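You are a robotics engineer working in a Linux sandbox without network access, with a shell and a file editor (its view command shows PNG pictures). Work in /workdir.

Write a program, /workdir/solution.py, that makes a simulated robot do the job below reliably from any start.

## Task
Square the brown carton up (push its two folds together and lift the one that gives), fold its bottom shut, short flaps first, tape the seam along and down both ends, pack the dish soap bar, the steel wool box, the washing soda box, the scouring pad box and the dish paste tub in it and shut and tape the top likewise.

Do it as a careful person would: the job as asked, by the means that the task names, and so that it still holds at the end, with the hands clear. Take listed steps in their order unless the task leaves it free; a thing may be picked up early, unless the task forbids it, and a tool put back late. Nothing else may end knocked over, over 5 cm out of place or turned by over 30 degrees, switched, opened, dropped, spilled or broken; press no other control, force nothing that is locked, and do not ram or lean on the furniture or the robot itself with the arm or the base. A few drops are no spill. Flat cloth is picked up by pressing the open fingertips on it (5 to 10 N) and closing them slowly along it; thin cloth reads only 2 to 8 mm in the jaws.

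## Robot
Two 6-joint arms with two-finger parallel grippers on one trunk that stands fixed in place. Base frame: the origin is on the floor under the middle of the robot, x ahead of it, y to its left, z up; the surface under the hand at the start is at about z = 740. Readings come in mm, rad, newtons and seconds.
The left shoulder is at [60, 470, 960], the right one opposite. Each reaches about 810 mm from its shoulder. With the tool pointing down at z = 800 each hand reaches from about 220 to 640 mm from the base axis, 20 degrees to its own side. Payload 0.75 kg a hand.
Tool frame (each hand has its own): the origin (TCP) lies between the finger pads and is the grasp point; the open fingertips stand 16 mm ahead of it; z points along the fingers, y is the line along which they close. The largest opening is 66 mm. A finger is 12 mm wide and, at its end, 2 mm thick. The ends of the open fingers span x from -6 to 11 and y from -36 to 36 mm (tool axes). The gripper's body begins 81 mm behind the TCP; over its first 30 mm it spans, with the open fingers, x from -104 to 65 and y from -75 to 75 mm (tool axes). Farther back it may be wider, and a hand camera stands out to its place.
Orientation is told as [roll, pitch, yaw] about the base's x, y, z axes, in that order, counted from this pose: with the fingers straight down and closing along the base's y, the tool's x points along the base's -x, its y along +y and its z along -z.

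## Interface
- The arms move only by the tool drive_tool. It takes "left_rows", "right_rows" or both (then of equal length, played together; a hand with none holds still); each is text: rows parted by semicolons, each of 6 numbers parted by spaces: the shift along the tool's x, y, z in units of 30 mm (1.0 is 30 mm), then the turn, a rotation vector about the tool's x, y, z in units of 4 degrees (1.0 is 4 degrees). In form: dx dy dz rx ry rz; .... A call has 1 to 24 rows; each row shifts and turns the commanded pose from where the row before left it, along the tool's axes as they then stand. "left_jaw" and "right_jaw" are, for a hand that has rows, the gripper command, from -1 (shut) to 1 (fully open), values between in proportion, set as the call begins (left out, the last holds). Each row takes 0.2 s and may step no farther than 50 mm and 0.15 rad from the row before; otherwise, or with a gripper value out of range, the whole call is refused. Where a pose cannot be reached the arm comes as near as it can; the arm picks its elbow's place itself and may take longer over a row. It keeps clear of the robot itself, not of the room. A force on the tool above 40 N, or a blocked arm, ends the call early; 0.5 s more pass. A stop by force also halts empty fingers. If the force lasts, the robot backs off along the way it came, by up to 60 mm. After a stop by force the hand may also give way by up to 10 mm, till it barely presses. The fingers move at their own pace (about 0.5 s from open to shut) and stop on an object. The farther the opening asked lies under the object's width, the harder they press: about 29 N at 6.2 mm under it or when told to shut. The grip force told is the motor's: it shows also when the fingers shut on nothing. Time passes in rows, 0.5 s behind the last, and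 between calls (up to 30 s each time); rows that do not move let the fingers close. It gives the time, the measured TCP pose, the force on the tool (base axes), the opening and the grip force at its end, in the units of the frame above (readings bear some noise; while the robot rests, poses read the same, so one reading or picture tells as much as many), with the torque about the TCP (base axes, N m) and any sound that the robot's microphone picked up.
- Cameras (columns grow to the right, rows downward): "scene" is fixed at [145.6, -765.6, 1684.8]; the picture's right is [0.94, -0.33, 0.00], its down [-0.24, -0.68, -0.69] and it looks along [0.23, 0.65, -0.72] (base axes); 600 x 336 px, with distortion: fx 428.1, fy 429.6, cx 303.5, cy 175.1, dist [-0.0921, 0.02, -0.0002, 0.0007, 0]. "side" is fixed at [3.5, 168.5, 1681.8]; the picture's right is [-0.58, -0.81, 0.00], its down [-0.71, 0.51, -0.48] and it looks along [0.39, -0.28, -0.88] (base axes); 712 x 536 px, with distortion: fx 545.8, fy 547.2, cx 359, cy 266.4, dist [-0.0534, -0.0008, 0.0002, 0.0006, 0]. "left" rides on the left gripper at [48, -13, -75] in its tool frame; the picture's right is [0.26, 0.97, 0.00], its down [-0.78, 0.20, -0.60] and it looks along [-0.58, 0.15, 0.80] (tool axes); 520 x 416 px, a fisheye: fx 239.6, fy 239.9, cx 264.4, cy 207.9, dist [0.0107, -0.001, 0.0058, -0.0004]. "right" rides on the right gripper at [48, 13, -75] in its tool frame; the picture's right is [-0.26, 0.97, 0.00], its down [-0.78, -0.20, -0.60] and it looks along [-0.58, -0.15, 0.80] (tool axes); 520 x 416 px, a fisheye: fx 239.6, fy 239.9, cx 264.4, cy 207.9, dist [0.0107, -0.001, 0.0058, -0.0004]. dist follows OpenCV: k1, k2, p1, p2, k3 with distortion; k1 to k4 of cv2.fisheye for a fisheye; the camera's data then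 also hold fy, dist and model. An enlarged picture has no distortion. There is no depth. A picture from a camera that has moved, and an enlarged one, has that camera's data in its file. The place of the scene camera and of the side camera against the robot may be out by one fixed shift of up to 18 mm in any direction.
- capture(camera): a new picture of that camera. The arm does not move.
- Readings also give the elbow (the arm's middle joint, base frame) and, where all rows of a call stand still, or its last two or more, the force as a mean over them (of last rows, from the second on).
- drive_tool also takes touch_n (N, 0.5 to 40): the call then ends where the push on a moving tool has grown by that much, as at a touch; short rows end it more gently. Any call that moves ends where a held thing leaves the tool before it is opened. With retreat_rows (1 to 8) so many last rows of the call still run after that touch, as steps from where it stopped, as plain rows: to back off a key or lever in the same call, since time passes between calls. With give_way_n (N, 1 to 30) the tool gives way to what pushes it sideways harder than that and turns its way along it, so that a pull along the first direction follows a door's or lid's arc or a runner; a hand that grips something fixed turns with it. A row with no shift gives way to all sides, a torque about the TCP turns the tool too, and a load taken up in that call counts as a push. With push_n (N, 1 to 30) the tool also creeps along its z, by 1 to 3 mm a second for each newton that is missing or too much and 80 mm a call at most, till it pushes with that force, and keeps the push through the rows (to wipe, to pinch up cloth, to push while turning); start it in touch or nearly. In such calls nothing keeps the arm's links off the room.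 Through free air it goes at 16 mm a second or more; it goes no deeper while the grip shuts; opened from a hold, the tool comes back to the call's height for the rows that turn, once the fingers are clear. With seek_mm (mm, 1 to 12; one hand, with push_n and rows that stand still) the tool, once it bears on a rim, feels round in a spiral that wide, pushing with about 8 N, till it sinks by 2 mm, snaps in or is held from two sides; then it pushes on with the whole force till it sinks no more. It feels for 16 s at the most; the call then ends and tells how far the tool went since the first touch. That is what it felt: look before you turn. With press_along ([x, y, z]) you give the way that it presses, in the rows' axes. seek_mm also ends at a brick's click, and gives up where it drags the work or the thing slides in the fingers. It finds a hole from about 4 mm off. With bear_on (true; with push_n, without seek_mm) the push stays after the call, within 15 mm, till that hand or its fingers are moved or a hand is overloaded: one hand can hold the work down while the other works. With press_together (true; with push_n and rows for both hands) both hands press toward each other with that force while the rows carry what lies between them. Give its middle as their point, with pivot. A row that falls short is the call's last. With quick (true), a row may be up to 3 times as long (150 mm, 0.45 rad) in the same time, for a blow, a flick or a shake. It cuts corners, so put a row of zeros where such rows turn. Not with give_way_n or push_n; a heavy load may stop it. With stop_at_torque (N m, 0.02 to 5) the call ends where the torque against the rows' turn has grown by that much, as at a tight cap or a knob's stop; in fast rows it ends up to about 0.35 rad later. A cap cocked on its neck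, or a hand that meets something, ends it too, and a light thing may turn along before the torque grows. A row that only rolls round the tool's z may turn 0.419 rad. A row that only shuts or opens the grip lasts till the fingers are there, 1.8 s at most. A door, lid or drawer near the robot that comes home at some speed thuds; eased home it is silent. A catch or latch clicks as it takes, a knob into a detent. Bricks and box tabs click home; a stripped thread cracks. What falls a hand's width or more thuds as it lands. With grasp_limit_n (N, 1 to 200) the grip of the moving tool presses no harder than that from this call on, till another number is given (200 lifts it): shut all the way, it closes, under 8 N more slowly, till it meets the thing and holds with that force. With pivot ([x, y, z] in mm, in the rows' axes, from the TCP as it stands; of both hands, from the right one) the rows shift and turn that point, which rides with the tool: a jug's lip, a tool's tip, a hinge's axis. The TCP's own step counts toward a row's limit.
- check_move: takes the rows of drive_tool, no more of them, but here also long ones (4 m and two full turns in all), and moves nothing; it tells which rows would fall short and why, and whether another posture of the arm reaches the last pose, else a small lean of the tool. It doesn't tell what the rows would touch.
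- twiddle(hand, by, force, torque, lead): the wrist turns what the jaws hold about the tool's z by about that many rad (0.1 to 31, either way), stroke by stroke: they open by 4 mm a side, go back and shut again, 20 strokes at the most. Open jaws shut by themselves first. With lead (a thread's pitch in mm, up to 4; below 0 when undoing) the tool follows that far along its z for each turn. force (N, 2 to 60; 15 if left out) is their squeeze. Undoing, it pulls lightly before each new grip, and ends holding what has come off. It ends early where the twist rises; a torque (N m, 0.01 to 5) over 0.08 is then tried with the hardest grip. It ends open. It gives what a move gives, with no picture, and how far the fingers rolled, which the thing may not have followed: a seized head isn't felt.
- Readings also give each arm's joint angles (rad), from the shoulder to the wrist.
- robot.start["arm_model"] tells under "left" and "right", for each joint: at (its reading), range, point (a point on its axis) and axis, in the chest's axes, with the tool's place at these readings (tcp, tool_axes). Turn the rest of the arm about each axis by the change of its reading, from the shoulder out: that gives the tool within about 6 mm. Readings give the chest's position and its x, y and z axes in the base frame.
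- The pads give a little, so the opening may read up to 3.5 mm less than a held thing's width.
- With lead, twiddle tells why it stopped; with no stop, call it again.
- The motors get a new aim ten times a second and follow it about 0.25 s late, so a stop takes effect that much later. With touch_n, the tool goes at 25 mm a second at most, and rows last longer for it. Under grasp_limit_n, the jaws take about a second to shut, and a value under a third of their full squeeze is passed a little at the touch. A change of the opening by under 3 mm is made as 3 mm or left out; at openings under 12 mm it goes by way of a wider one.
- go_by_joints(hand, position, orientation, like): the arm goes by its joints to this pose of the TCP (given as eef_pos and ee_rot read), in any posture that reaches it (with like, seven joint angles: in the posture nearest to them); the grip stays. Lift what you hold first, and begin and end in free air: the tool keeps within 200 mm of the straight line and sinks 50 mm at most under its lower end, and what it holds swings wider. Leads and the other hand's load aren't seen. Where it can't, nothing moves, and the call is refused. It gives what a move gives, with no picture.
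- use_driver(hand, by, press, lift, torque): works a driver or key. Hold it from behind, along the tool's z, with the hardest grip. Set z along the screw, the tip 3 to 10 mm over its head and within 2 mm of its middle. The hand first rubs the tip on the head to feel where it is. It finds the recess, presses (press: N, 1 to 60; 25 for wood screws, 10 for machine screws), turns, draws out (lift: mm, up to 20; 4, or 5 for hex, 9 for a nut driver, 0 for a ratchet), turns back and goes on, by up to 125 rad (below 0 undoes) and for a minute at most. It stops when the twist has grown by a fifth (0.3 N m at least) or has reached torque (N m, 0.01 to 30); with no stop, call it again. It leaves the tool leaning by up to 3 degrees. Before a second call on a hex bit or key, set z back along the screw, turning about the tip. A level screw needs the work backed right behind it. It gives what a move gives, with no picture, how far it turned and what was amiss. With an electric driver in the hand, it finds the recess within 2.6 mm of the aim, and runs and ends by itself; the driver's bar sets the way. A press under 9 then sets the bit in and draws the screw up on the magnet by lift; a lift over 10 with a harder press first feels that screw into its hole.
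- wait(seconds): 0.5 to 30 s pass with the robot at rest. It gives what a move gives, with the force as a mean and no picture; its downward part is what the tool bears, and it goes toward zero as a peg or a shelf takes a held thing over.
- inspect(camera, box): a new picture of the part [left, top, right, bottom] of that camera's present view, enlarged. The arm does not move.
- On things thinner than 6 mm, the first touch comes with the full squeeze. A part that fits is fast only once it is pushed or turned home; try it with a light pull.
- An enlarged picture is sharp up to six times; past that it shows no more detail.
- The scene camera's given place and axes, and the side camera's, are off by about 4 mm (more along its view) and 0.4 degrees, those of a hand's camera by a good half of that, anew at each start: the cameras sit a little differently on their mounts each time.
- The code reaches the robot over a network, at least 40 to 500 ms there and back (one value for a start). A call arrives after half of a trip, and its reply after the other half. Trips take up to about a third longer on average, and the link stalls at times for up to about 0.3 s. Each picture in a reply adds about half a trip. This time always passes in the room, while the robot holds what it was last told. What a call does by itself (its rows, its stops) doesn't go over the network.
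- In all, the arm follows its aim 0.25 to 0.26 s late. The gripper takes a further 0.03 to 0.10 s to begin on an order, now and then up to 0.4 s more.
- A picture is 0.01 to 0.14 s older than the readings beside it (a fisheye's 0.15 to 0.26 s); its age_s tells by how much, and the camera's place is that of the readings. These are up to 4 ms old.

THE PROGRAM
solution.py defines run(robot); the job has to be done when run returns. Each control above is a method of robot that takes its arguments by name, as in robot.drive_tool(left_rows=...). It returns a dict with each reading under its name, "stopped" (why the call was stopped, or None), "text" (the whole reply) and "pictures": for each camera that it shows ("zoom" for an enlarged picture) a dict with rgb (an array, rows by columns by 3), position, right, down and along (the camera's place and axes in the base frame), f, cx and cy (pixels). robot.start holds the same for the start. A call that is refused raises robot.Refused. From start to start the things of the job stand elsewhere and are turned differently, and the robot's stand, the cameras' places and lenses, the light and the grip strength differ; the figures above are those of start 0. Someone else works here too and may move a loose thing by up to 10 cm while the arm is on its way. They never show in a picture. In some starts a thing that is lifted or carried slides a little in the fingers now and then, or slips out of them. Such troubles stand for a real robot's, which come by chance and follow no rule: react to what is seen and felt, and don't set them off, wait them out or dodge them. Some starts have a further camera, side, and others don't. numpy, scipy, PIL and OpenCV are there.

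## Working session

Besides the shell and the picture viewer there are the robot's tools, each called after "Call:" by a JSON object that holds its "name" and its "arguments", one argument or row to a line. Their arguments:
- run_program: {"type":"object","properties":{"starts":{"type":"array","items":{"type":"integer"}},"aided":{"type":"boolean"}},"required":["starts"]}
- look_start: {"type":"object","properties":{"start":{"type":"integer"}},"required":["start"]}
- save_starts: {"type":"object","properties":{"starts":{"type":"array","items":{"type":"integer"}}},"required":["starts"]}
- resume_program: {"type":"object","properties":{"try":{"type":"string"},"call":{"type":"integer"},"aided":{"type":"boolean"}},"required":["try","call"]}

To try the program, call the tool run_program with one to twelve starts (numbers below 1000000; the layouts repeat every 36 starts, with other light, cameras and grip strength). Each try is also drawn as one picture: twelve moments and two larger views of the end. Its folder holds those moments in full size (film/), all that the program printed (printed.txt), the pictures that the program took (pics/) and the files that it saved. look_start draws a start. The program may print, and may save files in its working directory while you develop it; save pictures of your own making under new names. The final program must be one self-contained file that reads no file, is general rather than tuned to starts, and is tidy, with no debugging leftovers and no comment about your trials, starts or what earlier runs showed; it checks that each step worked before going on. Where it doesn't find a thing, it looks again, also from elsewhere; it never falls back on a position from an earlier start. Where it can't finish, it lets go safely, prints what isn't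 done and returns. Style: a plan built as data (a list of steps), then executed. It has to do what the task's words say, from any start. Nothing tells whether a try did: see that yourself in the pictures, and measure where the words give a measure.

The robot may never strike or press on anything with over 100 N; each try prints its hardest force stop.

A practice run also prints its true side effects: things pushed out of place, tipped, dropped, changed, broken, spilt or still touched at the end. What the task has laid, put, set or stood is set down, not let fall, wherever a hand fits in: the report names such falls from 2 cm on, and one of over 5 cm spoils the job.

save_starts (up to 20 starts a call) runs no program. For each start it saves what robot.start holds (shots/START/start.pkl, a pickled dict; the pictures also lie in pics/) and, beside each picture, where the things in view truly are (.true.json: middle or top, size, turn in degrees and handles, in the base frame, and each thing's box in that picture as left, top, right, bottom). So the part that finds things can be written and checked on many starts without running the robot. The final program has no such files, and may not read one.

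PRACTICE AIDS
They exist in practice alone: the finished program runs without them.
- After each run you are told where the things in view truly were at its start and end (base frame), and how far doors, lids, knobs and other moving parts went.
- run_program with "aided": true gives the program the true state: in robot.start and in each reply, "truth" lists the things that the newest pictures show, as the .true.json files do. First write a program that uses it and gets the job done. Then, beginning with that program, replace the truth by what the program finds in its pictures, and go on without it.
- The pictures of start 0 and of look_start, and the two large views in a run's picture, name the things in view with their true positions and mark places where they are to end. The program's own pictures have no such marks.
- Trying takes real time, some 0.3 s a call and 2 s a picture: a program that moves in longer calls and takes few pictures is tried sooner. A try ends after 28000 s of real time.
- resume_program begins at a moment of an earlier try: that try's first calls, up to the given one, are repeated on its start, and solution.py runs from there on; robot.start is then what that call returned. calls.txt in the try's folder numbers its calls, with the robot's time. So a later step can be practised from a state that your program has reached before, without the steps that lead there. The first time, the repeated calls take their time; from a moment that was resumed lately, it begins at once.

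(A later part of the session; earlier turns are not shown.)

Call:
{"name": "run_program", "arguments": {
  "starts": [514,545,769,794,810,849,861,878,904,932,955,972],
  "aided": true
}}

```text
start 514: the program ran to its end; ended at 1042 s after 495 calls; force stops 2, the hardest at 41 N; side effects: none; picture: runs/073_start514/film.png
truly, at the start (base frame, mm): brown carton middle [373.0, 193.0, 742.0], turned -81.0 degrees; dish soap bar middle [320.0, -115.0, 755.0], turned 85.0 degrees; brown carton inside top [329.0, 186.0, 813.0], turned -81.0 degrees; steel wool box middle [407.0, -114.0, 760.0], turned 84.0 degrees; washing soda box middle [475.0, -113.0, 758.0], turned -90.0 degrees; scouring pad box middle [629.0, -116.0, 759.0], turned -62.0 degrees; dish paste tub middle [674.0, -222.0, 759.0], turned -164.0 degrees; brown carton left wall middle [368.0, 222.0, 748.0], turned to 2.0 degrees (shut 90.0, open 0.0); brown carton left top flap middle [450.0, 235.0, 748.0], turned to 0.0 degrees (shut 90.0, open 0.0); brown carton front top flap middle [458.0, 206.0, 742.0], turned to 0.0 degrees (shut 90.0, open 0.0); brown carton left bottom flap middle [287.0, 210.0, 748.0], turned to 0.0 degrees (shut 90.0, open 0.0); brown carton front bottom flap middle [288.0, 179.0, 742.0], turned to 0.0 degrees (shut 90.0, open 0.0); brown carton back wall middle [395.0, 55.0, 751.0], turned to 178.0 degrees (shut 90.0, open 0.0); brown carton back top flap middle [480.0, 68.0, 751.0], turned to 0.0 degrees (shut 90.0, open 0.0); brown carton back bottom flap middle [309.0, 41.0, 751.0], turned to 0.0 degrees (shut 90.0, open 0.0); purple t-shirt middle [537.0, -555.0, 762.0], its own corners (two of the hem, then the upper outer ends) [[504.0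, -575.0, 746.0], [486.0, -564.0, 742.0], [557.0, -608.0, 743.0], [466.0, -506.0, 741.0]], the middle of its top edge [580.0, -538.0, 744.0], 25% lying open
truly, at the end (base frame, mm): brown carton middle [293.0, 166.0, 742.0], turned 176.0 degrees; dish soap bar middle [371.0, -468.0, 755.0], turned -19.0 degrees; brown carton inside top [296.0, 210.0, 813.0], turned 176.0 degrees; steel wool box middle [645.0, -369.0, 760.0], turned -10.0 degrees; washing soda box middle [336.0, -222.0, 758.0], turned -117.0 degrees; scouring pad box middle [624.0, -284.0, 759.0], turned 163.0 degrees; dish paste tub middle [674.0, -222.0, 759.0], turned -164.0 degrees; brown carton back wall middle [287.0, 166.0, 885.0], turned to 92.6 degrees (shut 90.0, open 0.0); brown carton back bottom flap middle [291.0, 217.0, 850.0], turned to 90.2 degrees (shut 90.0, open 0.0); brown carton back top flap middle [282.0, 80.0, 884.0], turned to 1.4 degrees (shut 90.0, open 0.0); brown carton left bottom flap middle [359.0, 209.0, 812.0], turned to 90.0 degrees (shut 90.0, open 0.0); brown carton left wall middle [392.0, 160.0, 814.0], turned to 87.4 degrees (shut 90.0, open 0.0); brown carton front bottom flap middle [297.0, 216.0, 777.0], turned to 90.3 degrees (shut 90.0, open 0.0); brown carton right wall middle [189.0, 172.0, 814.0], turned to 87.4 degrees (shut 90.0, open 0.0); brown carton left top flap middle [386.0, 77.0, 814.0], turned to 1.1 degrees (shut 90.0, open 0.0); brown carton right top flap middle [184.0, 90.0, 813.0], turned to 0.3 degrees (shut 90.0, open 0.0)
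truly, parts that move: brown carton left wall turns from 90 (shut) to 0 (open) degrees: 2 at the start, 2 to 135 on the way, 87.4 at the end; brown carton left top flap turns from 90 (shut) to 0 (open) degrees: 0 at the start, 0 to 1.1 on the way, 1.1 at the end; brown carton front top flap turns from 90 (shut) to 0 (open) degrees: 0 at the start, -4.7 to 3.6 on the way, 3.6 at the end; brown carton left bottom flap turns from 90 (shut) to 0 (open) degrees: 0 at the start, 0 to 146.9 on the way, 90 at the end; brown carton front bottom flap turns from 90 (shut) to 0 (open) degrees: 0 at the start, -1.5 to 90.4 on the way, 90.3 at the end; brown carton back wall turns from 90 (shut) to 0 (open) degrees: 178 at the start, 45 to 178 on the way, 92.6 at the end; brown carton back top flap turns from 90 (shut) to 0 (open) degrees: 0 at the start, -3.2 to 7.9 on the way, 1.4 at the end; brown carton back bottom flap turns from 90 (shut) to 0 (open) degrees: 0 at the start, -8.2 to 90.4 on the way, 90.2 at the end
undone: ['fold the long bottom flaps', 'take the tape gun for the bottom', 'tape the bottom']

start 545: the program ran to its end; ended at 1808 s after 881 calls; force stops 0; side effects: none; picture: runs/073_start545/film.png
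truly, at the start (base frame, mm): brown carton middle [447.0, 58.0, 742.0], turned -92.0 degrees; dish soap bar middle [378.0, -247.0, 755.0], turned -82.0 degrees; brown carton inside top [402.0, 59.0, 813.0], turned -92.0 degrees; steel wool box middle [464.0, -244.0, 760.0], turned -96.0 degrees; washing soda box middle [544.0, -248.0, 758.0], turned -97.0 degrees; scouring pad box middle [633.0, -245.0, 759.0], turned -101.0 degrees; dish paste tub middle [723.0, -293.0, 759.0], turned -69.0 degrees; brown carton left bottom flap middle [365.0, 90.0, 748.0], turned to 0.0 degrees (shut 90.0, open 0.0); brown carton front bottom flap middle [360.0, 60.0, 742.0], turned to 0.0 degrees (shut 90.0, open 0.0); brown carton left wall middle [447.0, 88.0, 748.0], turned to 2.0 degrees (shut 90.0, open 0.0); brown carton back bottom flap middle [356.0, -79.0, 751.0], turned to 0.0 degrees (shut 90.0, open 0.0); brown carton left top flap middle [530.0, 86.0, 748.0], turned to 0.0 degrees (shut 90.0, open 0.0); brown carton back wall middle [442.0, -82.0, 751.0], turned to 178.0 degrees (shut 90.0, open 0.0); brown carton front top flap middle [533.0, 55.0, 742.0], turned to 0.0 degrees (shut 90.0, open 0.0); folded blue t-shirt middle [511.0, -424.0, 770.0], turned -89.0 degrees; brown carton back top flap middle [529.0, -85.0, 751.0], turned to 0.0 degrees (shut 90.0, open 0.0)
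truly, at the end (base frame, mm): brown carton middle [420.0, 66.0, 792.0], turned -46.0 degrees; brown carton inside top [369.0, 16.0, 748.0], turned -46.0 degrees; steel wool box middle [439.0, -23.0, 805.0], turned -133.0 degrees; washing soda box middle [393.0, 35.0, 761.0], turned -135.0 degrees; scouring pad box middle [426.0, -19.0, 766.0], turned -136.0 degrees; dish paste tub middle [392.0, 33.0, 798.0], turned -39.0 degrees; brown carton right top flap middle [417.0, -35.0, 839.0], turned to 90.0 degrees (shut 90.0, open 0.0); brown carton back top flap middle [348.0, -14.0, 843.0], turned to 90.1 degrees (shut 90.0, open 0.0); brown carton left top flap middle [326.0, 62.0, 839.0], turned to 90.0 degrees (shut 90.0, open 0.0); brown carton front top flap middle [395.0, 41.0, 843.0], turned to 90.3 degrees (shut 90.0, open 0.0); brown carton back wall middle [322.0, -39.0, 792.0], turned to 92.7 degrees (shut 90.0, open 0.0); brown carton right wall middle [443.0, -59.0, 792.0], turned to 87.3 degrees (shut 90.0, open 0.0); brown carton left wall middle [300.0, 86.0, 792.0], turned to 87.3 degrees (shut 90.0, open 0.0); brown carton back bottom flap middle [348.0, -14.0, 742.0], turned to 90.0 degrees (shut 90.0, open 0.0); brown carton left bottom flap middle [326.0, 62.0, 745.0], turned to 89.7 degrees (shut 90.0, open 0.0); folded blue t-shirt middle [511.0, -424.0, 770.0], turned -89.0 degrees
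truly, parts that move: brown carton left bottom flap turns from 90 (shut) to 0 (open) degrees: 0 at the start, 0 to 146.9 on the way, 89.7 at the end; brown carton front bottom flap turns from 90 (shut) to 0 (open) degrees: 0 at the start, 0 to 90.4 on the way, 90 at the end; brown carton left wall turns from 90 (shut) to 0 (open) degrees: 2 at the start, 2 to 135 on the way, 87.3 at the end; brown carton back bottom flap turns from 90 (shut) to 0 (open) degrees: 0 at the start, -11 to 90.4 on the way, 90 at the end; brown carton left top flap turns from 90 (shut) to 0 (open) degrees: 0 at the start, -0.9 to 147 on the way, 90 at the end; brown carton back wall turns from 90 (shut) to 0 (open) degrees: 178 at the start, 45 to 178 on the way, 92.7 at the end; brown carton front top flap turns from 90 (shut) to 0 (open) degrees: 0 at the start, -4.8 to 90.4 on the way, 90.3 at the end; brown carton back top flap turns from 90 (shut) to 0 (open) degrees: 0 at the start, -1 to 90.4 on the way, 90.1 at the end
undone: ['see the bottom taped without gaps']

start 769: the program ran to its end; ended at 1445 s after 687 calls; force stops 0; side effects: none; picture: runs/073_start769/film.png
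truly, at the start (base frame, mm): brown carton middle [473.0, 154.0, 742.0], turned -86.0 degrees; dish soap bar middle [339.0, -129.0, 755.0], turned -63.0 degrees; brown carton inside top [428.0, 151.0, 813.0], turned -86.0 degrees; steel wool box middle [432.0, -148.0, 760.0], turned -88.0 degrees; washing soda box middle [502.0, -155.0, 758.0], turned 86.0 degrees; scouring pad box middle [579.0, -131.0, 759.0], turned 84.0 degrees; dish paste tub middle [671.0, -181.0, 759.0], turned 50.0 degrees; brown carton left bottom flap middle [388.0, 178.0, 748.0], turned to 0.0 degrees (shut 90.0, open 0.0); brown carton front bottom flap middle [386.0, 148.0, 742.0], turned to 0.0 degrees (shut 90.0, open 0.0); brown carton left wall middle [470.0, 184.0, 748.0], turned to 2.0 degrees (shut 90.0, open 0.0); brown carton left top flap middle [553.0, 191.0, 748.0], turned to 0.0 degrees (shut 90.0, open 0.0); brown carton back bottom flap middle [397.0, 9.0, 751.0], turned to 0.0 degrees (shut 90.0, open 0.0); brown carton front top flap middle [559.0, 161.0, 742.0], turned to 0.0 degrees (shut 90.0, open 0.0); brown carton back wall middle [483.0, 15.0, 751.0], turned to 178.0 degrees (shut 90.0, open 0.0); brown carton right wall middle [485.0, -15.0, 744.0], turned to 2.0 degrees (shut 90.0, open 0.0); brown carton back top flap middle [569.0, 21.0, 751.0], turned to 0.0 degrees (shut 90.0, open 0.0)
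truly, at the end (base frame, mm): brown carton middle [394.0, 66.0, 792.0], turned -44.0 degrees; dish soap bar middle [315.0, 60.0, 762.0], turned -133.0 degrees; brown carton inside top [345.0, 14.0, 748.0], turned -44.0 degrees; steel wool box middle [414.0, -26.0, 805.0], turned -131.0 degrees; washing soda box middle [369.0, 27.0, 761.0], turned 47.0 degrees; scouring pad box middle [402.0, -25.0, 766.0], turned 46.0 degrees; dish paste tub middle [368.0, 29.0, 798.0], turned 71.0 degrees; brown carton right top flap middle [394.0, -35.0, 839.0], turned to 90.0 degrees (shut 90.0, open 0.0); brown carton back top flap middle [325.0, -17.0, 843.0], turned to 90.1 degrees (shut 90.0, open 0.0); brown carton left top flap middle [300.0, 58.0, 839.0], turned to 90.0 degrees (shut 90.0, open 0.0); brown carton front top flap middle [370.0, 40.0, 843.0], turned to 90.3 degrees (shut 90.0, open 0.0); brown carton back wall middle [300.0, -42.0, 792.0], turned to 92.7 degrees (shut 90.0, open 0.0); brown carton right wall middle [421.0, -59.0, 792.0], turned to 87.3 degrees (shut 90.0, open 0.0); brown carton left wall middle [273.0, 82.0, 792.0], turned to 87.3 degrees (shut 90.0, open 0.0); folded blue t-shirt middle [461.0, -324.0, 770.0], turned -89.0 degrees; folded cream t-shirt middle [467.0, -318.0, 750.0], turned -91.0 degrees
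truly, parts that move: brown carton left bottom flap turns from 90 (shut) to 0 (open) degrees: 0 at the start, 0 to 146.5 on the way, 89.7 at the end; brown carton front bottom flap turns from 90 (shut) to 0 (open) degrees: 0 at the start, -1.5 to 90.4 on the way, 90 at the end; brown carton left wall turns from 90 (shut) to 0 (open) degrees: 2 at the start, 2 to 135 on the way, 87.3 at the end; brown carton left top flap turns from 90 (shut) to 0 (open) degrees: 0 at the start, 0 to 147.4 on the way, 90 at the end; brown carton back bottom flap turns from 90 (shut) to 0 (open) degrees: 0 at the start, -8 to 90.4 on the way, 90 at the end; brown carton front top flap turns from 90 (shut) to 0 (open) degrees: 0 at the start, -0.2 to 90.4 on the way, 90.3 at the end; brown carton back wall turns from 90 (shut) to 0 (open) degrees: 178 at the start, 45 to 178 on the way, 92.7 at the end; brown carton right wall turns from 90 (shut) to 0 (open) degrees: 2 at the start, 2 to 135 on the way, 87.3 at the end
undone: []

start 794: the program ran to its end; ended at 1228 s after 666 calls; force stops 0; side effects: none; picture: runs/073_start794/film.png
truly, at the start (base frame, mm): brown carton middle [428.0, 188.0, 742.0], turned -81.0 degrees; dish soap bar middle [295.0, -149.0, 755.0], turned -92.0 degrees; brown carton inside top [384.0, 181.0, 813.0], turned -81.0 degrees; steel wool box middle [367.0, -133.0, 760.0], turned -97.0 degrees; washing soda box middle [455.0, -132.0, 758.0], turned -64.0 degrees; scouring pad box middle [537.0, -155.0, 759.0], turned -91.0 degrees; dish paste tub middle [642.0, -218.0, 759.0], turned 102.0 degrees; brown carton left bottom flap middle [342.0, 205.0, 748.0], turned to 0.0 degrees (shut 90.0, open 0.0); brown carton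 left wall middle [423.0, 218.0, 748.0], turned to 2.0 degrees (shut 90.0, open 0.0); brown carton front bottom flap middle [343.0, 174.0, 742.0], turned to 0.0 degrees (shut 90.0, open 0.0); brown carton left top flap middle [505.0, 231.0, 748.0], turned to 0.0 degrees (shut 90.0, open 0.0); brown carton back bottom flap middle [365.0, 36.0, 751.0], turned to 0.0 degrees (shut 90.0, open 0.0); brown carton back wall middle [450.0, 50.0, 751.0], turned to 178.0 degrees (shut 90.0, open 0.0); brown carton front top flap middle [513.0, 201.0, 742.0], turned to 0.0 degrees (shut 90.0, open 0.0); brown carton right bottom flap middle [373.0, 7.0, 744.0], turned to -0.0 degrees (shut 90.0, open 0.0); brown carton right wall middle [455.0, 20.0, 744.0], turned to 2.0 degrees (shut 90.0, open 0.0)
truly, at the end (base frame, mm): brown carton middle [394.0, 71.0, 792.0], turned -44.0 degrees; brown carton inside top [345.0, 19.0, 748.0], turned -44.0 degrees; steel wool box middle [415.0, -19.0, 805.0], turned -131.0 degrees; washing soda box middle [365.0, 32.0, 761.0], turned -134.0 degrees; scouring pad box middle [402.0, -17.0, 766.0], turned -135.0 degrees; dish paste tub middle [366.0, 34.0, 798.0], turned 125.0 degrees; brown carton right top flap middle [394.0, -30.0, 839.0], turned to 90.0 degrees (shut 90.0, open 0.0); brown carton back top flap middle [325.0, -11.0, 843.0], turned to 90.0 degrees (shut 90.0, open 0.0); brown carton left top flap middle [300.0, 64.0, 839.0], turned to 90.0 degrees (shut 90.0, open 0.0); brown carton front top flap middle [370.0, 45.0, 843.0], turned to 90.3 degrees (shut 90.0, open 0.0); brown carton back wall middle [300.0, -37.0, 792.0], turned to 92.6 degrees (shut 90.0, open 0.0); brown carton right wall middle [421.0, -53.0, 792.0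], turned to 87.4 degrees (shut 90.0, open 0.0); folded blue t-shirt middle [411.0, -324.0, 770.0], turned -89.0 degrees; brown carton left wall middle [273.0, 87.0, 792.0], turned to 87.4 degrees (shut 90.0, open 0.0); folded cream t-shirt middle [417.0, -319.0, 750.0], turned -91.0 degrees; brown carton right bottom flap middle [394.0, -30.0, 745.0], turned to 89.7 degrees (shut 90.0, open 0.0)
truly, parts that move: brown carton left bottom flap turns from 90 (shut) to 0 (open) degrees: 0 at the start, 0 to 146.9 on the way, 89.7 at the end; brown carton left wall turns from 90 (shut) to 0 (open) degrees: 2 at the start, 2 to 135 on the way, 87.4 at the end; brown carton front bottom flap turns from 90 (shut) to 0 (open) degrees: 0 at the start, -1.5 to 90.4 on the way, 90 at the end; brown carton left top flap turns from 90 (shut) to 0 (open) degrees: 0 at the start, 0 to 146.9 on the way, 90 at the end; brown carton back bottom flap turns from 90 (shut) to 0 (open) degrees: 0 at the start, -8.4 to 90.4 on the way, 90 at the end; brown carton back wall turns from 90 (shut) to 0 (open) degrees: 178 at the start, 45 to 178 on the way, 92.6 at the end; brown carton front top flap turns from 90 (shut) to 0 (open) degrees: 0 at the start, -1.1 to 90.4 on the way, 90.3 at the end; brown carton right bottom flap turns from 90 (shut) to 0 (open) degrees: -0 at the start, -0 to 147.1 on the way, 89.7 at the end
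undone: []

start 810: the program ran to its end; ended at 1373 s after 671 calls; force stops 0; side effects: none; picture: runs/073_start810/film.png
truly, at the start (base frame, mm): brown carton middle [469.0, 132.0, 742.0], turned -96.0 degrees; dish soap bar middle [308.0, -223.0, 755.0], turned 85.0 degrees; brown carton inside top [424.0, 136.0, 813.0], turned -96.0 degrees; steel wool box middle [427.0, -152.0, 760.0], turned -95.0 degrees; washing soda box middle [515.0, -157.0, 758.0], turned -99.0 degrees; scouring pad box middle [658.0, -135.0, 759.0], turned 28.0 degrees; dish paste tub middle [698.0, -248.0, 759.0], turned -108.0 degrees; brown carton right bottom flap middle [369.0, -29.0, 744.0], turned to -0.0 degrees (shut 90.0, open 0.0); folded blue t-shirt middle [461.0, -324.0, 770.0], turned -89.0 degrees; brown carton right wall middle [451.0, -38.0, 744.0], turned to 2.0 degrees (shut 90.0, open 0.0); brown carton back bottom flap middle [369.0, 1.0, 751.0], turned to 0.0 degrees (shut 90.0, open 0.0); folded cream t-shirt middle [467.0, -318.0, 750.0], turned -91.0 degrees; brown carton back wall middle [454.0, -8.0, 751.0], turned to 178.0 degrees (shut 90.0, open 0.0); brown carton left bottom flap middle [390.0, 170.0, 748.0], turned to 0.0 degrees (shut 90.0, open 0.0); brown carton front bottom flap middle [383.0, 140.0, 742.0], turned to 0.0 degrees (shut 90.0, open 0.0); brown carton back top flap middle [540.0, -16.0, 751.0], turned to 0.0 degrees (shut 90.0, open 0.0)
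truly, at the end (base frame, mm): brown carton middle [394.0, 66.0, 792.0], turned -44.0 degrees; dish soap bar middle [320.0, 58.0, 762.0], turned 47.0 degrees; brown carton inside top [344.0, 15.0, 748.0], turned -44.0 degrees; steel wool box middle [412.0, -25.0, 805.0], turned -132.0 degrees; washing soda box middle [365.0, 32.0, 761.0], turned -134.0 degrees; scouring pad box middle [403.0, -22.0, 766.0], turned 45.0 degrees; dish paste tub middle [368.0, 33.0, 798.0], turned -80.0 degrees; brown carton right top flap middle [392.0, -35.0, 839.0], turned to 90.0 degrees (shut 90.0, open 0.0); brown carton back top flap middle [323.0, -15.0, 843.0], turned to 90.1 degrees (shut 90.0, open 0.0); brown carton left top flap middle [300.0, 60.0, 839.0], turned to 90.0 degrees (shut 90.0, open 0.0); brown carton front top flap middle [369.0, 41.0, 843.0], turned to 90.3 degrees (shut 90.0, open 0.0); brown carton back wall middle [298.0, -41.0, 792.0], turned to 92.7 degrees (shut 90.0, open 0.0); brown carton right wall middle [419.0, -59.0, 792.0], turned to 87.3 degrees (shut 90.0, open 0.0); brown carton left wall middle [273.0, 84.0, 792.0], turned to 87.3 degrees (shut 90.0, open 0.0); folded blue t-shirt middle [461.0, -324.0, 770.0], turned -89.0 degrees; folded cream t-shirt middle [467.0, -318.0, 750.0], turned -91.0 degrees
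truly, parts that move: brown carton right bottom flap turns from 90 (shut) to 0 (open) degrees: -0 at the start, -0 to 147.7 on the way, 89.7 at the end; brown carton right wall turns from 90 (shut) to 0 (open) degrees: 2 at the start, 2 to 135 on the way, 87.3 at the end; brown carton back bottom flap turns from 90 (shut) to 0 (open) degrees: 0 at the start, -9 to 90.4 on the way, 90 at the end; brown carton back wall turns from 90 (shut) to 0 (open) degrees: 178 at the start, 45 to 178 on the way, 92.7 at the end; brown carton left bottom flap turns from 90 (shut) to 0 (open) degrees: 0 at the start, 0 to 146.5 on the way, 89.7 at the end; brown carton front bottom flap turns from 90 (shut) to 0 (open) degrees: 0 at the start, -1.5 to 90.4 on the way, 90 at the end; brown carton back top flap turns from 90 (shut) to 0 (open) degrees: 0 at the start, -0.3 to 90.4 on the way, 90.1 at the end; brown carton left wall turns from 90 (shut) to 0 (open) degrees: 2 at the start, 2 to 135 on the way, 87.3 at the end
undone: []

start 849: the program ran to its end; ended at 1587 s after 615 calls; force stops 0; side effects: none; picture: runs/073_start849/film.png
truly, at the start (base frame, mm): dish soap bar middle [289.0, -166.0, 755.0], turned -101.0 degrees; brown carton inside top [328.0, 140.0, 813.0], turned -107.0 degrees; steel wool box middle [377.0, -191.0, 760.0], turned 87.0 degrees; washing soda box middle [460.0, -160.0, 758.0], turned -97.0 degrees; scouring pad box middle [530.0, -174.0, 759.0], turned -92.0 degrees; dish paste tub middle [616.0, -154.0, 759.0], turned -2.0 degrees; folded blue t-shirt middle [411.0, -374.0, 770.0], turned -89.0 degrees; brown carton left wall middle [380.0, 156.0, 748.0], turned to 2.0 degrees (shut 90.0, open 0.0);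 folded cream t-shirt middle [417.0, -369.0, 750.0], turned -91.0 degrees; brown carton left top flap middle [459.0, 132.0, 748.0], turned to 0.0 degrees (shut 90.0, open 0.0); brown carton left bottom flap middle [301.0, 180.0, 748.0], turned to 0.0 degrees (shut 90.0, open 0.0); brown carton front top flap middle [454.0, 102.0, 742.0], turned to 0.0 degrees (shut 90.0, open 0.0); brown carton right top flap middle [401.0, -59.0, 744.0], turned to -0.0 degrees (shut 90.0, open 0.0); brown carton front bottom flap middle [288.0, 152.0, 742.0], turned to 0.0 degrees (shut 90.0, open 0.0); brown carton back top flap middle [413.0, -32.0, 751.0], turned to 0.0 degrees (shut 90.0, open 0.0); brown carton right wall middle [322.0, -36.0, 744.0], turned to 2.0 degrees (shut 90.0, open 0.0)
truly, at the end (base frame, mm): brown carton middle [371.0, 127.0, 742.0], turned -107.0 degrees; dish soap bar middle [289.0, -166.0, 755.0], turned -101.0 degrees; brown carton inside top [328.0, 140.0, 813.0], turned -107.0 degrees; steel wool box middle [377.0, -191.0, 760.0], turned 87.0 degrees; washing soda box middle [598.0, -378.0, 758.0], turned -169.0 degrees; scouring pad box middle [578.0, -293.0, 759.0], turned 160.0 degrees; dish paste tub middle [616.0, -229.0, 759.0], turned -9.0 degrees; brown carton left bottom flap middle [301.0, 180.0, 748.0], turned to 0.0 degrees (shut 90.0, open 0.0); folded blue t-shirt middle [411.0, -374.0, 770.0], turned -89.0 degrees; brown carton left wall middle [380.0, 156.0, 748.0], turned to 2.0 degrees (shut 90.0, open 0.0); brown carton front bottom flap middle [288.0, 152.0, 742.0], turned to 0.0 degrees (shut 90.0, open 0.0); folded cream t-shirt middle [417.0, -369.0, 750.0], turned -91.0 degrees; brown carton right top flap middle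 [401.0, -59.0, 744.0], turned to -0.0 degrees (shut 90.0, open 0.0); brown carton left top flap middle [459.0, 132.0, 748.0], turned to 0.0 degrees (shut 90.0, open 0.0); brown carton right wall middle [322.0, -36.0, 744.0], turned to 2.0 degrees (shut 90.0, open 0.0); brown carton back top flap middle [413.0, -32.0, 751.0], turned to 0.0 degrees (shut 90.0, open 0.0)
truly, parts that move: brown carton left wall turns from 90 (shut) to 0 (open) degrees: 2 at the start, 2 to 2 on the way, 2 at the end; brown carton left top flap turns from 90 (shut) to 0 (open) degrees: 0 at the start, 0 to 0 on the way, 0 at the end; brown carton left bottom flap turns from 90 (shut) to 0 (open) degrees: 0 at the start, 0 to 0 on the way, 0 at the end; brown carton front top flap turns from 90 (shut) to 0 (open) degrees: 0 at the start, 0 to 0 on the way, 0 at the end; brown carton right top flap turns from 90 (shut) to 0 (open) degrees: -0 at the start, -0 to -0 on the way, -0 at the end; brown carton front bottom flap turns from 90 (shut) to 0 (open) degrees: 0 at the start, 0 to 0 on the way, 0 at the end; brown carton back top flap turns from 90 (shut) to 0 (open) degrees: 0 at the start, 0 to 0 on the way, 0 at the end; brown carton right wall turns from 90 (shut) to 0 (open) degrees: 2 at the start, 2 to 2 on the way, 2 at the end
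undone: ['clear the work area', 'square the carton up', 'stand it bottom up']

start 861: the program ran to its end; ended at 1268 s after 643 calls; force stops 0; side effects: none; picture: runs/073_start861/film.png
truly, at the start (base frame, mm): dish soap bar middle [324.0, -163.0, 755.0], turned -15.0 degrees; brown carton inside top [377.0, 204.0, 813.0], turned -97.0 degrees; steel wool box middle [427.0, -92.0, 760.0], turned -101.0 degrees; washing soda box middle [639.0, -277.0, 758.0], turned -90.0 degrees; scouring pad box middle [518.0, -123.0, 759.0], turned 8.0 degrees; dish paste tub middle [634.0, -165.0, 759.0], turned -170.0 degrees; brown carton left bottom flap middle [343.0, 239.0, 748.0], turned to 0.0 degrees (shut 90.0, open 0.0); brown carton left wall middle [425.0, 229.0, 748.0], turned to 2.0 degrees (shut 90.0, open 0.0); brown carton front bottom flap middle [336.0, 209.0, 742.0], turned to 0.0 degrees (shut 90.0, open 0.0); brown carton back bottom flap middle [319.0, 70.0, 751.0], turned to 0.0 degrees (shut 90.0, open 0.0); brown carton back wall middle [405.0, 60.0, 751.0], turned to 178.0 degrees (shut 90.0, open 0.0); brown carton left top flap middle [507.0, 219.0, 748.0], turned to 0.0 degrees (shut 90.0, open 0.0); brown carton front top flap middle [507.0, 189.0, 742.0], turned to 0.0 degrees (shut 90.0, open 0.0); brown carton right bottom flap middle [320.0, 40.0, 744.0], turned to -0.0 degrees (shut 90.0, open 0.0); brown carton right wall middle [401.0, 30.0, 744.0], turned to 2.0 degrees (shut 90.0, open 0.0); brown carton back top flap middle [491.0, 50.0, 751.0], turned to 0.0 degrees (shut 90.0, open 0.0)
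truly, at the end (base frame, mm): brown carton middle [395.0, 64.0, 792.0], turned -43.0 degrees; dish soap bar middle [316.0, 63.0, 762.0], turned 44.0 degrees; brown carton inside top [346.0, 12.0, 748.0], turned -43.0 degrees; steel wool box middle [414.0, -24.0, 805.0], turned -133.0 degrees; washing soda box middle [371.0, 28.0, 761.0], turned -128.0 degrees; scouring pad box middle [408.0, -23.0, 766.0], turned 50.0 degrees; dish paste tub middle [374.0, 31.0, 798.0], turned -151.0 degrees; brown carton right top flap middle [396.0, -36.0, 839.0], turned to 90.0 degrees (shut 90.0, open 0.0); brown carton back top flap middle [326.0, -18.0, 843.0], turned to 90.1 degrees (shut 90.0, open 0.0); brown carton left top flap middle [301.0, 57.0, 839.0], turned to 90.0 degrees (shut 90.0, open 0.0); brown carton back wall middle [301.0, -44.0, 792.0], turned to 92.6 degrees (shut 90.0, open 0.0); brown carton right wall middle [422.0, -60.0, 792.0], turned to 87.4 degrees (shut 90.0, open 0.0); brown carton front top flap middle [371.0, 39.0, 843.0], turned to 90.3 degrees (shut 90.0, open 0.0); folded blue t-shirt middle [461.0, -324.0, 770.0], turned -89.0 degrees; brown carton left wall middle [274.0, 80.0, 792.0], turned to 87.4 degrees (shut 90.0, open 0.0); folded cream t-shirt middle [467.0, -319.0, 750.0], turned -91.0 degrees
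truly, parts that move: brown carton left bottom flap turns from 90 (shut) to 0 (open) degrees: 0 at the start, 0 to 147.1 on the way, 89.7 at the end; brown carton left wall turns from 90 (shut) to 0 (open) degrees: 2 at the start, 2 to 135 on the way, 87.4 at the end; brown carton front bottom flap turns from 90 (shut) to 0 (open) degrees: 0 at the start, -1.5 to 90.4 on the way, 90 at the end; brown carton back bottom flap turns from 90 (shut) to 0 (open) degrees: 0 at the start, -6.8 to 90.4 on the way, 90 at the end; brown carton back wall turns from 90 (shut) to 0 (open) degrees: 178 at the start, 45 to 178 on the way, 92.6 at the end; brown carton left top flap turns from 90 (shut) to 0 (open) degrees: 0 at the start, 0 to 147.4 on the way, 90 at the end; brown carton front top flap turns from 90 (shut) to 0 (open) degrees: 0 at the start, -0.9 to 90.4 on the way, 90.3 at the end; brown carton right bottom flap turns from 90 (shut) to 0 (open) degrees: -0 at the start, -0 to 147.4 on the way, 89.7 at the end
undone: []

start 878: the program ran to its end; ended at 1523 s after 682 calls; force stops 0; side effects: none; picture: runs/073_start878/film.png
truly, at the start (base frame, mm): brown carton middle [432.0, 159.0, 742.0], turned -124.0 degrees; dish soap bar middle [304.0, -124.0, 755.0], turned -89.0 degrees; brown carton inside top [395.0, 184.0, 813.0], turned -124.0 degrees; steel wool box middle [396.0, -147.0, 760.0], turned -91.0 degrees; washing soda box middle [469.0, -135.0, 758.0], turned -75.0 degrees; scouring pad box middle [584.0, -113.0, 759.0], turned -124.0 degrees; dish paste tub middle [697.0, -209.0, 759.0], turned -80.0 degrees; brown carton back bottom flap middle [282.0, 90.0, 751.0], turned to 0.0 degrees (shut 90.0, open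 0.0); brown carton front bottom flap middle [360.0, 207.0, 742.0], turned to 0.0 degrees (shut 90.0, open 0.0); brown carton left bottom flap middle [380.0, 230.0, 748.0], turned to 0.0 degrees (shut 90.0, open 0.0); brown carton back wall middle [354.0, 43.0, 751.0], turned to 178.0 degrees (shut 90.0, open 0.0); brown carton right bottom flap middle [269.0, 63.0, 744.0], turned to -0.0 degrees (shut 90.0, open 0.0); brown carton left wall middle [448.0, 184.0, 748.0], turned to 2.0 degrees (shut 90.0, open 0.0); brown carton right wall middle [338.0, 17.0, 744.0], turned to 2.0 degrees (shut 90.0, open 0.0); brown carton back top flap middle [426.0, -5.0, 751.0], turned to 0.0 degrees (shut 90.0, open 0.0); brown carton left top flap middle [517.0, 139.0, 748.0], turned to 0.0 degrees (shut 90.0, open 0.0)
truly, at the end (base frame, mm): brown carton middle [396.0, 60.0, 792.0], turned -45.0 degrees; dish soap bar middle [318.0, 60.0, 762.0], turned -135.0 degrees; brown carton inside top [345.0, 10.0, 748.0], turned -45.0 degrees; steel wool box middle [412.0, -32.0, 805.0], turned -133.0 degrees; washing soda box middle [368.0, 26.0, 761.0], turned -135.0 degrees; scouring pad box middle [403.0, -27.0, 766.0], turned -134.0 degrees; dish paste tub middle [368.0, 28.0, 798.0], turned -57.0 degrees; brown carton right top flap middle [393.0, -40.0, 839.0], turned to 90.0 degrees (shut 90.0, open 0.0); brown carton back top flap middle [323.0, -20.0, 843.0], turned to 90.1 degrees (shut 90.0, open 0.0); brown carton left top flap middle [301.0, 56.0, 839.0], turned to 90.0 degrees (shut 90.0, open 0.0); brown carton back wall middle [298.0, -45.0, 792.0], turned to 92.6 degrees (shut 90.0, open 0.0); brown carton right wall middle [419.0, -65.0, 792.0], turned to 87.4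 degrees (shut 90.0, open 0.0); brown carton front top flap middle [370.0, 35.0, 843.0], turned to 90.3 degrees (shut 90.0, open 0.0); folded blue t-shirt middle [411.0, -324.0, 770.0], turned -89.0 degrees; brown carton left wall middle [275.0, 80.0, 792.0], turned to 87.4 degrees (shut 90.0, open 0.0); folded cream t-shirt middle [417.0, -319.0, 750.0], turned -91.0 degrees
truly, parts that move: brown carton back bottom flap turns from 90 (shut) to 0 (open) degrees: 0 at the start, -8.4 to 90.4 on the way, 90 at the end; brown carton front bottom flap turns from 90 (shut) to 0 (open) degrees: 0 at the start, 0 to 90.5 on the way, 90 at the end; brown carton left bottom flap turns from 90 (shut) to 0 (open) degrees: 0 at the start, 0 to 146.9 on the way, 89.7 at the end; brown carton back wall turns from 90 (shut) to 0 (open) degrees: 178 at the start, 45 to 178 on the way, 92.6 at the end; brown carton right bottom flap turns from 90 (shut) to 0 (open) degrees: -0 at the start, -0 to 147.5 on the way, 89.7 at the end; brown carton left wall turns from 90 (shut) to 0 (open) degrees: 2 at the start, 2 to 135 on the way, 87.4 at the end; brown carton right wall turns from 90 (shut) to 0 (open) degrees: 2 at the start, 2 to 135 on the way, 87.4 at the end; brown carton back top flap turns from 90 (shut) to 0 (open) degrees: 0 at the start, 0 to 90.4 on the way, 90.1 at the end
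undone: []

start 904: the program ran to its end; ended at 1315 s after 654 calls; force stops 0; side effects: none; picture: runs/073_start904/film.png
truly, at the start (base frame, mm): dish soap bar middle [287.0, -303.0, 755.0], turned -93.0 degrees; brown carton inside top [290.0, -14.0, 813.0], turned -67.0 degrees; steel wool box middle [367.0, -307.0, 760.0], turned -88.0 degrees; washing soda box middle [455.0, -281.0, 758.0], turned -94.0 degrees; scouring pad box middle [537.0, -305.0, 759.0], turned -91.0 degrees; dish paste tub middle [617.0, -327.0, 759.0], turned 61.0 degrees; brown carton left wall middle [319.0, 31.0, 748.0], turned to 2.0 degrees (shut 90.0, open 0.0); brown carton left bottom flap middle [243.0, -1.0, 748.0], turned to 0.0 degrees (shut 90.0, open 0.0); brown carton front bottom flap middle [251.0, -30.0, 742.0], turned to 0.0 degrees (shut 90.0, open 0.0); brown carton left top flap middle [395.0, 63.0, 748.0], turned to 0.0 degrees (shut 90.0, open 0.0); brown carton front top flap middle [411.0, 36.0, 742.0], turned to 0.0 degrees (shut 90.0, open 0.0); folded blue t-shirt middle [411.0, -474.0, 770.0], turned -89.0 degrees; brown carton back wall middle [385.0, -126.0, 751.0], turned to 178.0 degrees (shut 90.0, open 0.0); brown carton back bottom flap middle [305.0, -159.0, 751.0], turned to 0.0 degrees (shut 90.0, open 0.0); folded cream t-shirt middle [417.0, -469.0, 750.0], turned -91.0 degrees; brown carton back top flap middle [465.0, -93.0, 751.0], turned to 0.0 degrees (shut 90.0, open 0.0)
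truly, at the end (base frame, mm): brown carton middle [397.0, 68.0, 792.0], turned -44.0 degrees; dish soap bar middle [325.0, 58.0, 762.0], turned -133.0 degrees; brown carton inside top [348.0, 16.0, 748.0], turned -44.0 degrees; steel wool box middle [417.0, -23.0, 805.0], turned -131.0 degrees; washing soda box middle [370.0, 29.0, 761.0], turned -134.0 degrees; scouring pad box middle [406.0, -22.0, 766.0], turned -134.0 degrees; dish paste tub middle [366.0, 28.0, 798.0], turned 94.0 degrees; brown carton right top flap middle [397.0, -33.0, 839.0], turned to 89.9 degrees (shut 90.0, open 0.0); brown carton back top flap middle [327.0, -15.0, 843.0], turned to 90.0 degrees (shut 90.0, open 0.0); brown carton left top flap middle [303.0, 60.0, 839.0], turned to 89.9 degrees (shut 90.0, open 0.0); brown carton front top flap middle [373.0, 42.0, 843.0], turned to 90.2 degrees (shut 90.0, open 0.0); brown carton back wall middle [303.0, -40.0, 792.0], turned to 92.6 degrees (shut 90.0, open 0.0); brown carton right wall middle [424.0, -57.0, 792.0], turned to 87.4 degrees (shut 90.0, open 0.0); brown carton left wall middle [276.0, 84.0, 792.0], turned to 87.3 degrees (shut 90.0, open 0.0); brown carton right bottom flap middle [397.0, -33.0, 745.0], turned to 89.7 degrees (shut 90.0, open 0.0); brown carton back bottom flap middle [327.0, -15.0, 742.0], turned to 90.0 degrees (shut 90.0, open 0.0)
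truly, parts that move: brown carton left wall turns from 90 (shut) to 0 (open) degrees: 2 at the start, 2 to 135 on the way, 87.3 at the end; brown carton left bottom flap turns from 90 (shut) to 0 (open) degrees: 0 at the start, 0 to 147.5 on the way, 89.7 at the end; brown carton front bottom flap turns from 90 (shut) to 0 (open) degrees: 0 at the start, 0 to 90.4 on the way, 90 at the end; brown carton left top flap turns from 90 (shut) to 0 (open) degrees: 0 at the start, 0 to 147.3 on the way, 89.9 at the end; brown carton front top flap turns from 90 (shut) to 0 (open) degrees: 0 at the start, -1.5 to 90.4 on the way, 90.2 at the end; brown carton back wall turns from 90 (shut) to 0 (open) degrees: 178 at the start, 45 to 178 on the way, 92.6 at the end; brown carton back bottom flap turns from 90 (shut) to 0 (open) degrees: 0 at the start, -11.3 to 90.4 on the way, 90 at the end; brown carton back top flap turns from 90 (shut) to 0 (open) degrees: 0 at the start, -1 to 90.4 on the way, 90 at the end
undone: []

start 932: the program ran to its end; ended at 1896 s after 1023 calls; force stops 0; side effects: none; picture: runs/073_start932/film.png
truly, at the start (base frame, mm): brown carton middle [456.0, 107.0, 742.0], turned -92.0 degrees; dish soap bar middle [329.0, -247.0, 755.0], turned -96.0 degrees; brown carton inside top [411.0, 108.0, 813.0], turned -92.0 degrees; steel wool box middle [413.0, -175.0, 760.0], turned -85.0 degrees; washing soda box middle [503.0, -219.0, 758.0], turned -88.0 degrees; scouring pad box middle [710.0, -228.0, 759.0], turned 3.0 degrees; dish paste tub middle [613.0, -216.0, 759.0], turned -34.0 degrees; folded blue t-shirt middle [461.0, -424.0, 770.0], turned -89.0 degrees; folded cream t-shirt middle [467.0,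 -419.0, 750.0], turned -91.0 degrees; brown carton left bottom flap middle [374.0, 139.0, 748.0], turned to 0.0 degrees (shut 90.0, open 0.0); brown carton front bottom flap middle [370.0, 109.0, 742.0], turned to 0.0 degrees (shut 90.0, open 0.0); brown carton left wall middle [457.0, 137.0, 748.0], turned to 2.0 degrees (shut 90.0, open 0.0); brown carton back bottom flap middle [366.0, -31.0, 751.0], turned to 0.0 degrees (shut 90.0, open 0.0); brown carton right wall middle [451.0, -63.0, 744.0], turned to 2.0 degrees (shut 90.0, open 0.0); brown carton right bottom flap middle [369.0, -61.0, 744.0], turned to -0.0 degrees (shut 90.0, open 0.0); brown carton back wall middle [452.0, -33.0, 751.0], turned to 178.0 degrees (shut 90.0, open 0.0)
truly, at the end (base frame, mm): brown carton middle [400.0, 72.0, 792.0], turned -45.0 degrees; dish soap bar middle [326.0, 62.0, 762.0], turned -135.0 degrees; brown carton inside top [349.0, 22.0, 748.0], turned -45.0 degrees; steel wool box middle [417.0, -19.0, 805.0], turned -134.0 degrees; washing soda box middle [373.0, 37.0, 761.0], turned -134.0 degrees; scouring pad box middle [407.0, -16.0, 766.0], turned 46.0 degrees; dish paste tub middle [372.0, 39.0, 798.0], turned -20.0 degrees; brown carton right top flap middle [397.0, -28.0, 839.0], turned to 89.9 degrees (shut 90.0, open 0.0); brown carton back top flap middle [328.0, -8.0, 843.0], turned to 90.0 degrees (shut 90.0, open 0.0); brown carton left top flap middle [306.0, 68.0, 839.0], turned to 89.9 degrees (shut 90.0, open 0.0); brown carton front top flap middle [375.0, 47.0, 843.0], turned to 90.2 degrees (shut 90.0, open 0.0); brown carton back wall middle [302.0, -33.0, 792.0], turned to 92.4 degrees (shut 90.0, open 0.0); brown carton right wall middle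 [423.0, -53.0, 792.0], turned to 87.6 degrees (shut 90.0, open 0.0); brown carton left wall middle [280.0, 92.0, 792.0], turned to 87.6 degrees (shut 90.0, open 0.0); brown carton right bottom flap middle [397.0, -28.0, 745.0], turned to 89.7 degrees (shut 90.0, open 0.0); brown carton back bottom flap middle [328.0, -8.0, 742.0], turned to 90.0 degrees (shut 90.0, open 0.0)
truly, parts that move: brown carton left bottom flap turns from 90 (shut) to 0 (open) degrees: 0 at the start, 0 to 147.6 on the way, 89.7 at the end; brown carton front bottom flap turns from 90 (shut) to 0 (open) degrees: 0 at the start, 0 to 90.4 on the way, 90 at the end; brown carton left wall turns from 90 (shut) to 0 (open) degrees: 2 at the start, 2 to 135 on the way, 87.6 at the end; brown carton back bottom flap turns from 90 (shut) to 0 (open) degrees: 0 at the start, -10.2 to 90.4 on the way, 90 at the end; brown carton right wall turns from 90 (shut) to 0 (open) degrees: 2 at the start, 2 to 135 on the way, 87.6 at the end; brown carton right bottom flap turns from 90 (shut) to 0 (open) degrees: -0 at the start, -0 to 147.5 on the way, 89.7 at the end; brown carton back wall turns from 90 (shut) to 0 (open) degrees: 178 at the start, 45 to 178 on the way, 92.4 at the end; brown carton left top flap turns from 90 (shut) to 0 (open) degrees: 0 at the start, 0 to 147.6 on the way, 89.9 at the end
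undone: ['see the bottom taped without gaps']

start 955: the program ran to its end; ended at 1096 s after 544 calls; force stops 0; side effects: none; picture: runs/073_start955/film.png
truly, at the start (base frame, mm): dish soap bar middle [300.0, -280.0, 755.0], turned -88.0 degrees; brown carton inside top [401.0, 59.0, 813.0], turned -108.0 degrees; steel wool box middle [378.0, -301.0, 760.0], turned -90.0 degrees; washing soda box middle [452.0, -291.0, 758.0], turned -92.0 degrees; scouring pad box middle [531.0, -293.0, 759.0], turned -91.0 degrees; dish paste tub middle [631.0, -305.0, 759.0], turned 160.0 degrees; folded blue t-shirt middle [411.0, -474.0, 770.0], turned -89.0 degrees; folded cream t-shirt middle [417.0, -469.0, 750.0], turned -91.0 degrees; brown carton left bottom flap middle [374.0, 100.0, 748.0], turned to 0.0 degrees (shut 90.0, open 0.0); brown carton front bottom flap middle [361.0, 72.0, 742.0], turned to 0.0 degrees (shut 90.0, open 0.0); brown carton left wall middle [452.0, 74.0, 748.0], turned to 2.0 degrees (shut 90.0, open 0.0); brown carton back bottom flap middle [317.0, -61.0, 751.0], turned to 0.0 degrees (shut 90.0, open 0.0); brown carton back wall middle [400.0, -88.0, 751.0], turned to 178.0 degrees (shut 90.0, open 0.0); brown carton right bottom flap middle [312.0, -91.0, 744.0], turned to -0.0 degrees (shut 90.0, open 0.0); brown carton left top flap middle [531.0, 48.0, 748.0], turned to 0.0 degrees (shut 90.0, open 0.0); brown carton right wall middle [390.0, -116.0, 744.0], turned to 2.0 degrees (shut 90.0, open 0.0)
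truly, at the end (base frame, mm): brown carton middle [473.0, -5.0, 792.0], turned -84.0 degrees; dish soap bar middle [414.0, 35.0, 762.0], turned -170.0 degrees; brown carton inside top [402.0, -12.0, 748.0], turned -84.0 degrees; steel wool box middle [430.0, -86.0, 805.0], turned -171.0 degrees; washing soda box middle [432.0, -16.0, 761.0], turned -173.0 degrees; scouring pad box middle [426.0, -77.0, 766.0], turned -173.0 degrees; dish paste tub middle [434.0, -15.0, 798.0], turned 150.0 degrees; brown carton back top flap middle [352.0, -24.0, 872.0], turned to 35.8 degrees (shut 90.0, open 0.0); brown carton right top flap middle [408.0, -81.0, 840.0], turned to 88.2 degrees (shut 90.0, open 0.0); brown carton front top flap middle [445.0, -8.0, 864.0], turned to 53.3 degrees (shut 90.0, open 0.0); brown carton right wall middle [413.0, -116.0, 792.0], turned to 87.4 degrees (shut 90.0, open 0.0); brown carton left top flap middle [397.0, 51.0, 840.0], turned to 89.4 degrees (shut 90.0, open 0.0); brown carton left wall middle [391.0, 86.0, 792.0], turned to 87.4 degrees (shut 90.0, open 0.0); brown carton back wall middle [331.0, -26.0, 792.0], turned to 92.6 degrees (shut 90.0, open 0.0); brown carton right bottom flap middle [408.0, -81.0, 745.0], turned to 89.7 degrees (shut 90.0, open 0.0); brown carton back bottom flap middle [367.0, -22.0, 742.0], turned to 90.0 degrees (shut 90.0, open 0.0)
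truly, parts that move: brown carton left bottom flap turns from 90 (shut) to 0 (open) degrees: 0 at the start, 0 to 147.7 on the way, 89.7 at the end; brown carton front bottom flap turns from 90 (shut) to 0 (open) degrees: 0 at the start, 0 to 90.4 on the way, 90 at the end; brown carton left wall turns from 90 (shut) to 0 (open) degrees: 2 at the start, 2 to 135 on the way, 87.4 at the end; brown carton back bottom flap turns from 90 (shut) to 0 (open) degrees: 0 at the start, -8.4 to 90.4 on the way, 90 at the end; brown carton back wall turns from 90 (shut) to 0 (open) degrees: 178 at the start, 45 to 178 on the way, 92.6 at the end; brown carton right bottom flap turns from 90 (shut) to 0 (open) degrees: -0 at the start, -0 to 147.8 on the way, 89.7 at the end; brown carton left top flap turns from 90 (shut) to 0 (open) degrees: 0 at the start, 0 to 147.8 on the way, 89.4 at the end; brown carton right wall turns from 90 (shut) to 0 (open) degrees: 2 at the start, 2 to 135 on the way, 87.4 at the end
undone: ['fold the long top flaps', 'take the tape gun for the top', 'tape the top']

start 972: the program ran to its end; ended at 1183 s after 636 calls; force stops 0; side effects: none; picture: runs/073_start972/film.png
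truly, at the start (base frame, mm): brown carton middle [344.0, 105.0, 742.0], turned -65.0 degrees; dish soap bar middle [293.0, -170.0, 755.0], turned -79.0 degrees; brown carton inside top [303.0, 86.0, 813.0], turned -65.0 degrees; steel wool box middle [377.0, -204.0, 760.0], turned -86.0 degrees; washing soda box middle [455.0, -193.0, 758.0], turned 77.0 degrees; scouring pad box middle [543.0, -201.0, 759.0], turned -87.0 degrees; dish paste tub middle [634.0, -155.0, 759.0], turned 177.0 degrees; brown carton right bottom flap middle [339.0, -84.0, 744.0], turned to -0.0 degrees (shut 90.0, open 0.0); brown carton back bottom flap middle [323.0, -58.0, 751.0], turned to 0.0 degrees (shut 90.0, open 0.0); brown carton right wall middle [414.0, -50.0, 744.0], turned to 2.0 degrees (shut 90.0, open 0.0); brown carton back wall middle [402.0, -22.0, 751.0], turned to 178.0 degrees (shut 90.0, open 0.0); brown carton right top flap middle [489.0, -16.0, 744.0], turned to -0.0 degrees (shut 90.0, open 0.0); folded blue t-shirt middle [411.0, -374.0, 770.0], turned -89.0 degrees; brown carton back top flap middle [480.0, 13.0, 751.0], turned to 0.0 degrees (shut 90.0, open 0.0); brown carton left bottom flap middle [256.0, 98.0, 748.0], turned to 0.0 degrees (shut 90.0, open 0.0); folded cream t-shirt middle [417.0, -369.0, 750.0], turned -91.0 degrees
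truly, at the end (base frame, mm): brown carton middle [388.0, 55.0, 792.0], turned -44.0 degrees; dish soap bar middle [310.0, 55.0, 762.0], turned -135.0 degrees; brown carton inside top [337.0, 4.0, 748.0], turned -44.0 degrees; steel wool box middle [406.0, -36.0, 805.0], turned -132.0 degrees; washing soda box middle [363.0, 22.0, 761.0], turned 46.0 degrees; scouring pad box middle [396.0, -29.0, 766.0], turned -134.0 degrees; dish paste tub middle [361.0, 23.0, 798.0], turned -166.0 degrees; brown carton right top flap middle [386.0, -46.0, 839.0], turned to 90.0 degrees (shut 90.0, open 0.0); brown carton back top flap middle [317.0, -26.0, 843.0], turned to 90.1 degrees (shut 90.0, open 0.0); brown carton left top flap middle [293.0, 49.0, 839.0], turned to 90.0 degrees (shut 90.0, open 0.0); brown carton front top flap middle [363.0, 30.0, 843.0], turned to 90.3 degrees (shut 90.0, open 0.0); brown carton back wall middle [292.0, -52.0, 792.0], turned to 92.7 degrees (shut 90.0, open 0.0); brown carton right wall middle [412.0, -70.0, 792.0], turned to 87.3 degrees (shut 90.0, open 0.0); brown carton left wall middle [267.0, 73.0, 792.0], turned to 87.3 degrees (shut 90.0, open 0.0); folded blue t-shirt middle [411.0, -374.0, 770.0], turned -89.0 degrees; folded cream t-shirt middle [417.0, -369.0, 750.0], turned -91.0 degrees
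truly, parts that move: brown carton right bottom flap turns from 90 (shut) to 0 (open) degrees: -0 at the start, -0 to 146.8 on the way, 89.7 at the end; brown carton back bottom flap turns from 90 (shut) to 0 (open) degrees: 0 at the start, -9.8 to 90.4 on the way, 90 at the end; brown carton right wall turns from 90 (shut) to 0 (open) degrees: 2 at the start, 2 to 135 on the way, 87.3 at the end; brown carton back wall turns from 90 (shut) to 0 (open) degrees: 178 at the start, 45 to 178 on the way, 92.7 at the end; brown carton right top flap turns from 90 (shut) to 0 (open) degrees: -0 at the start, -0 to 104.2 on the way, 90 at the end; brown carton back top flap turns from 90 (shut) to 0 (open) degrees: 0 at the start, 0 to 90.4 on the way, 90.1 at the end; brown carton left bottom flap turns from 90 (shut) to 0 (open) degrees: 0 at the start, 0 to 147.2 on the way, 89.7 at the end; brown carton left top flap turns from 90 (shut) to 0 (open) degrees: 0 at the start, 0 to 147.5 on the way, 90 at the end
undone: []
```

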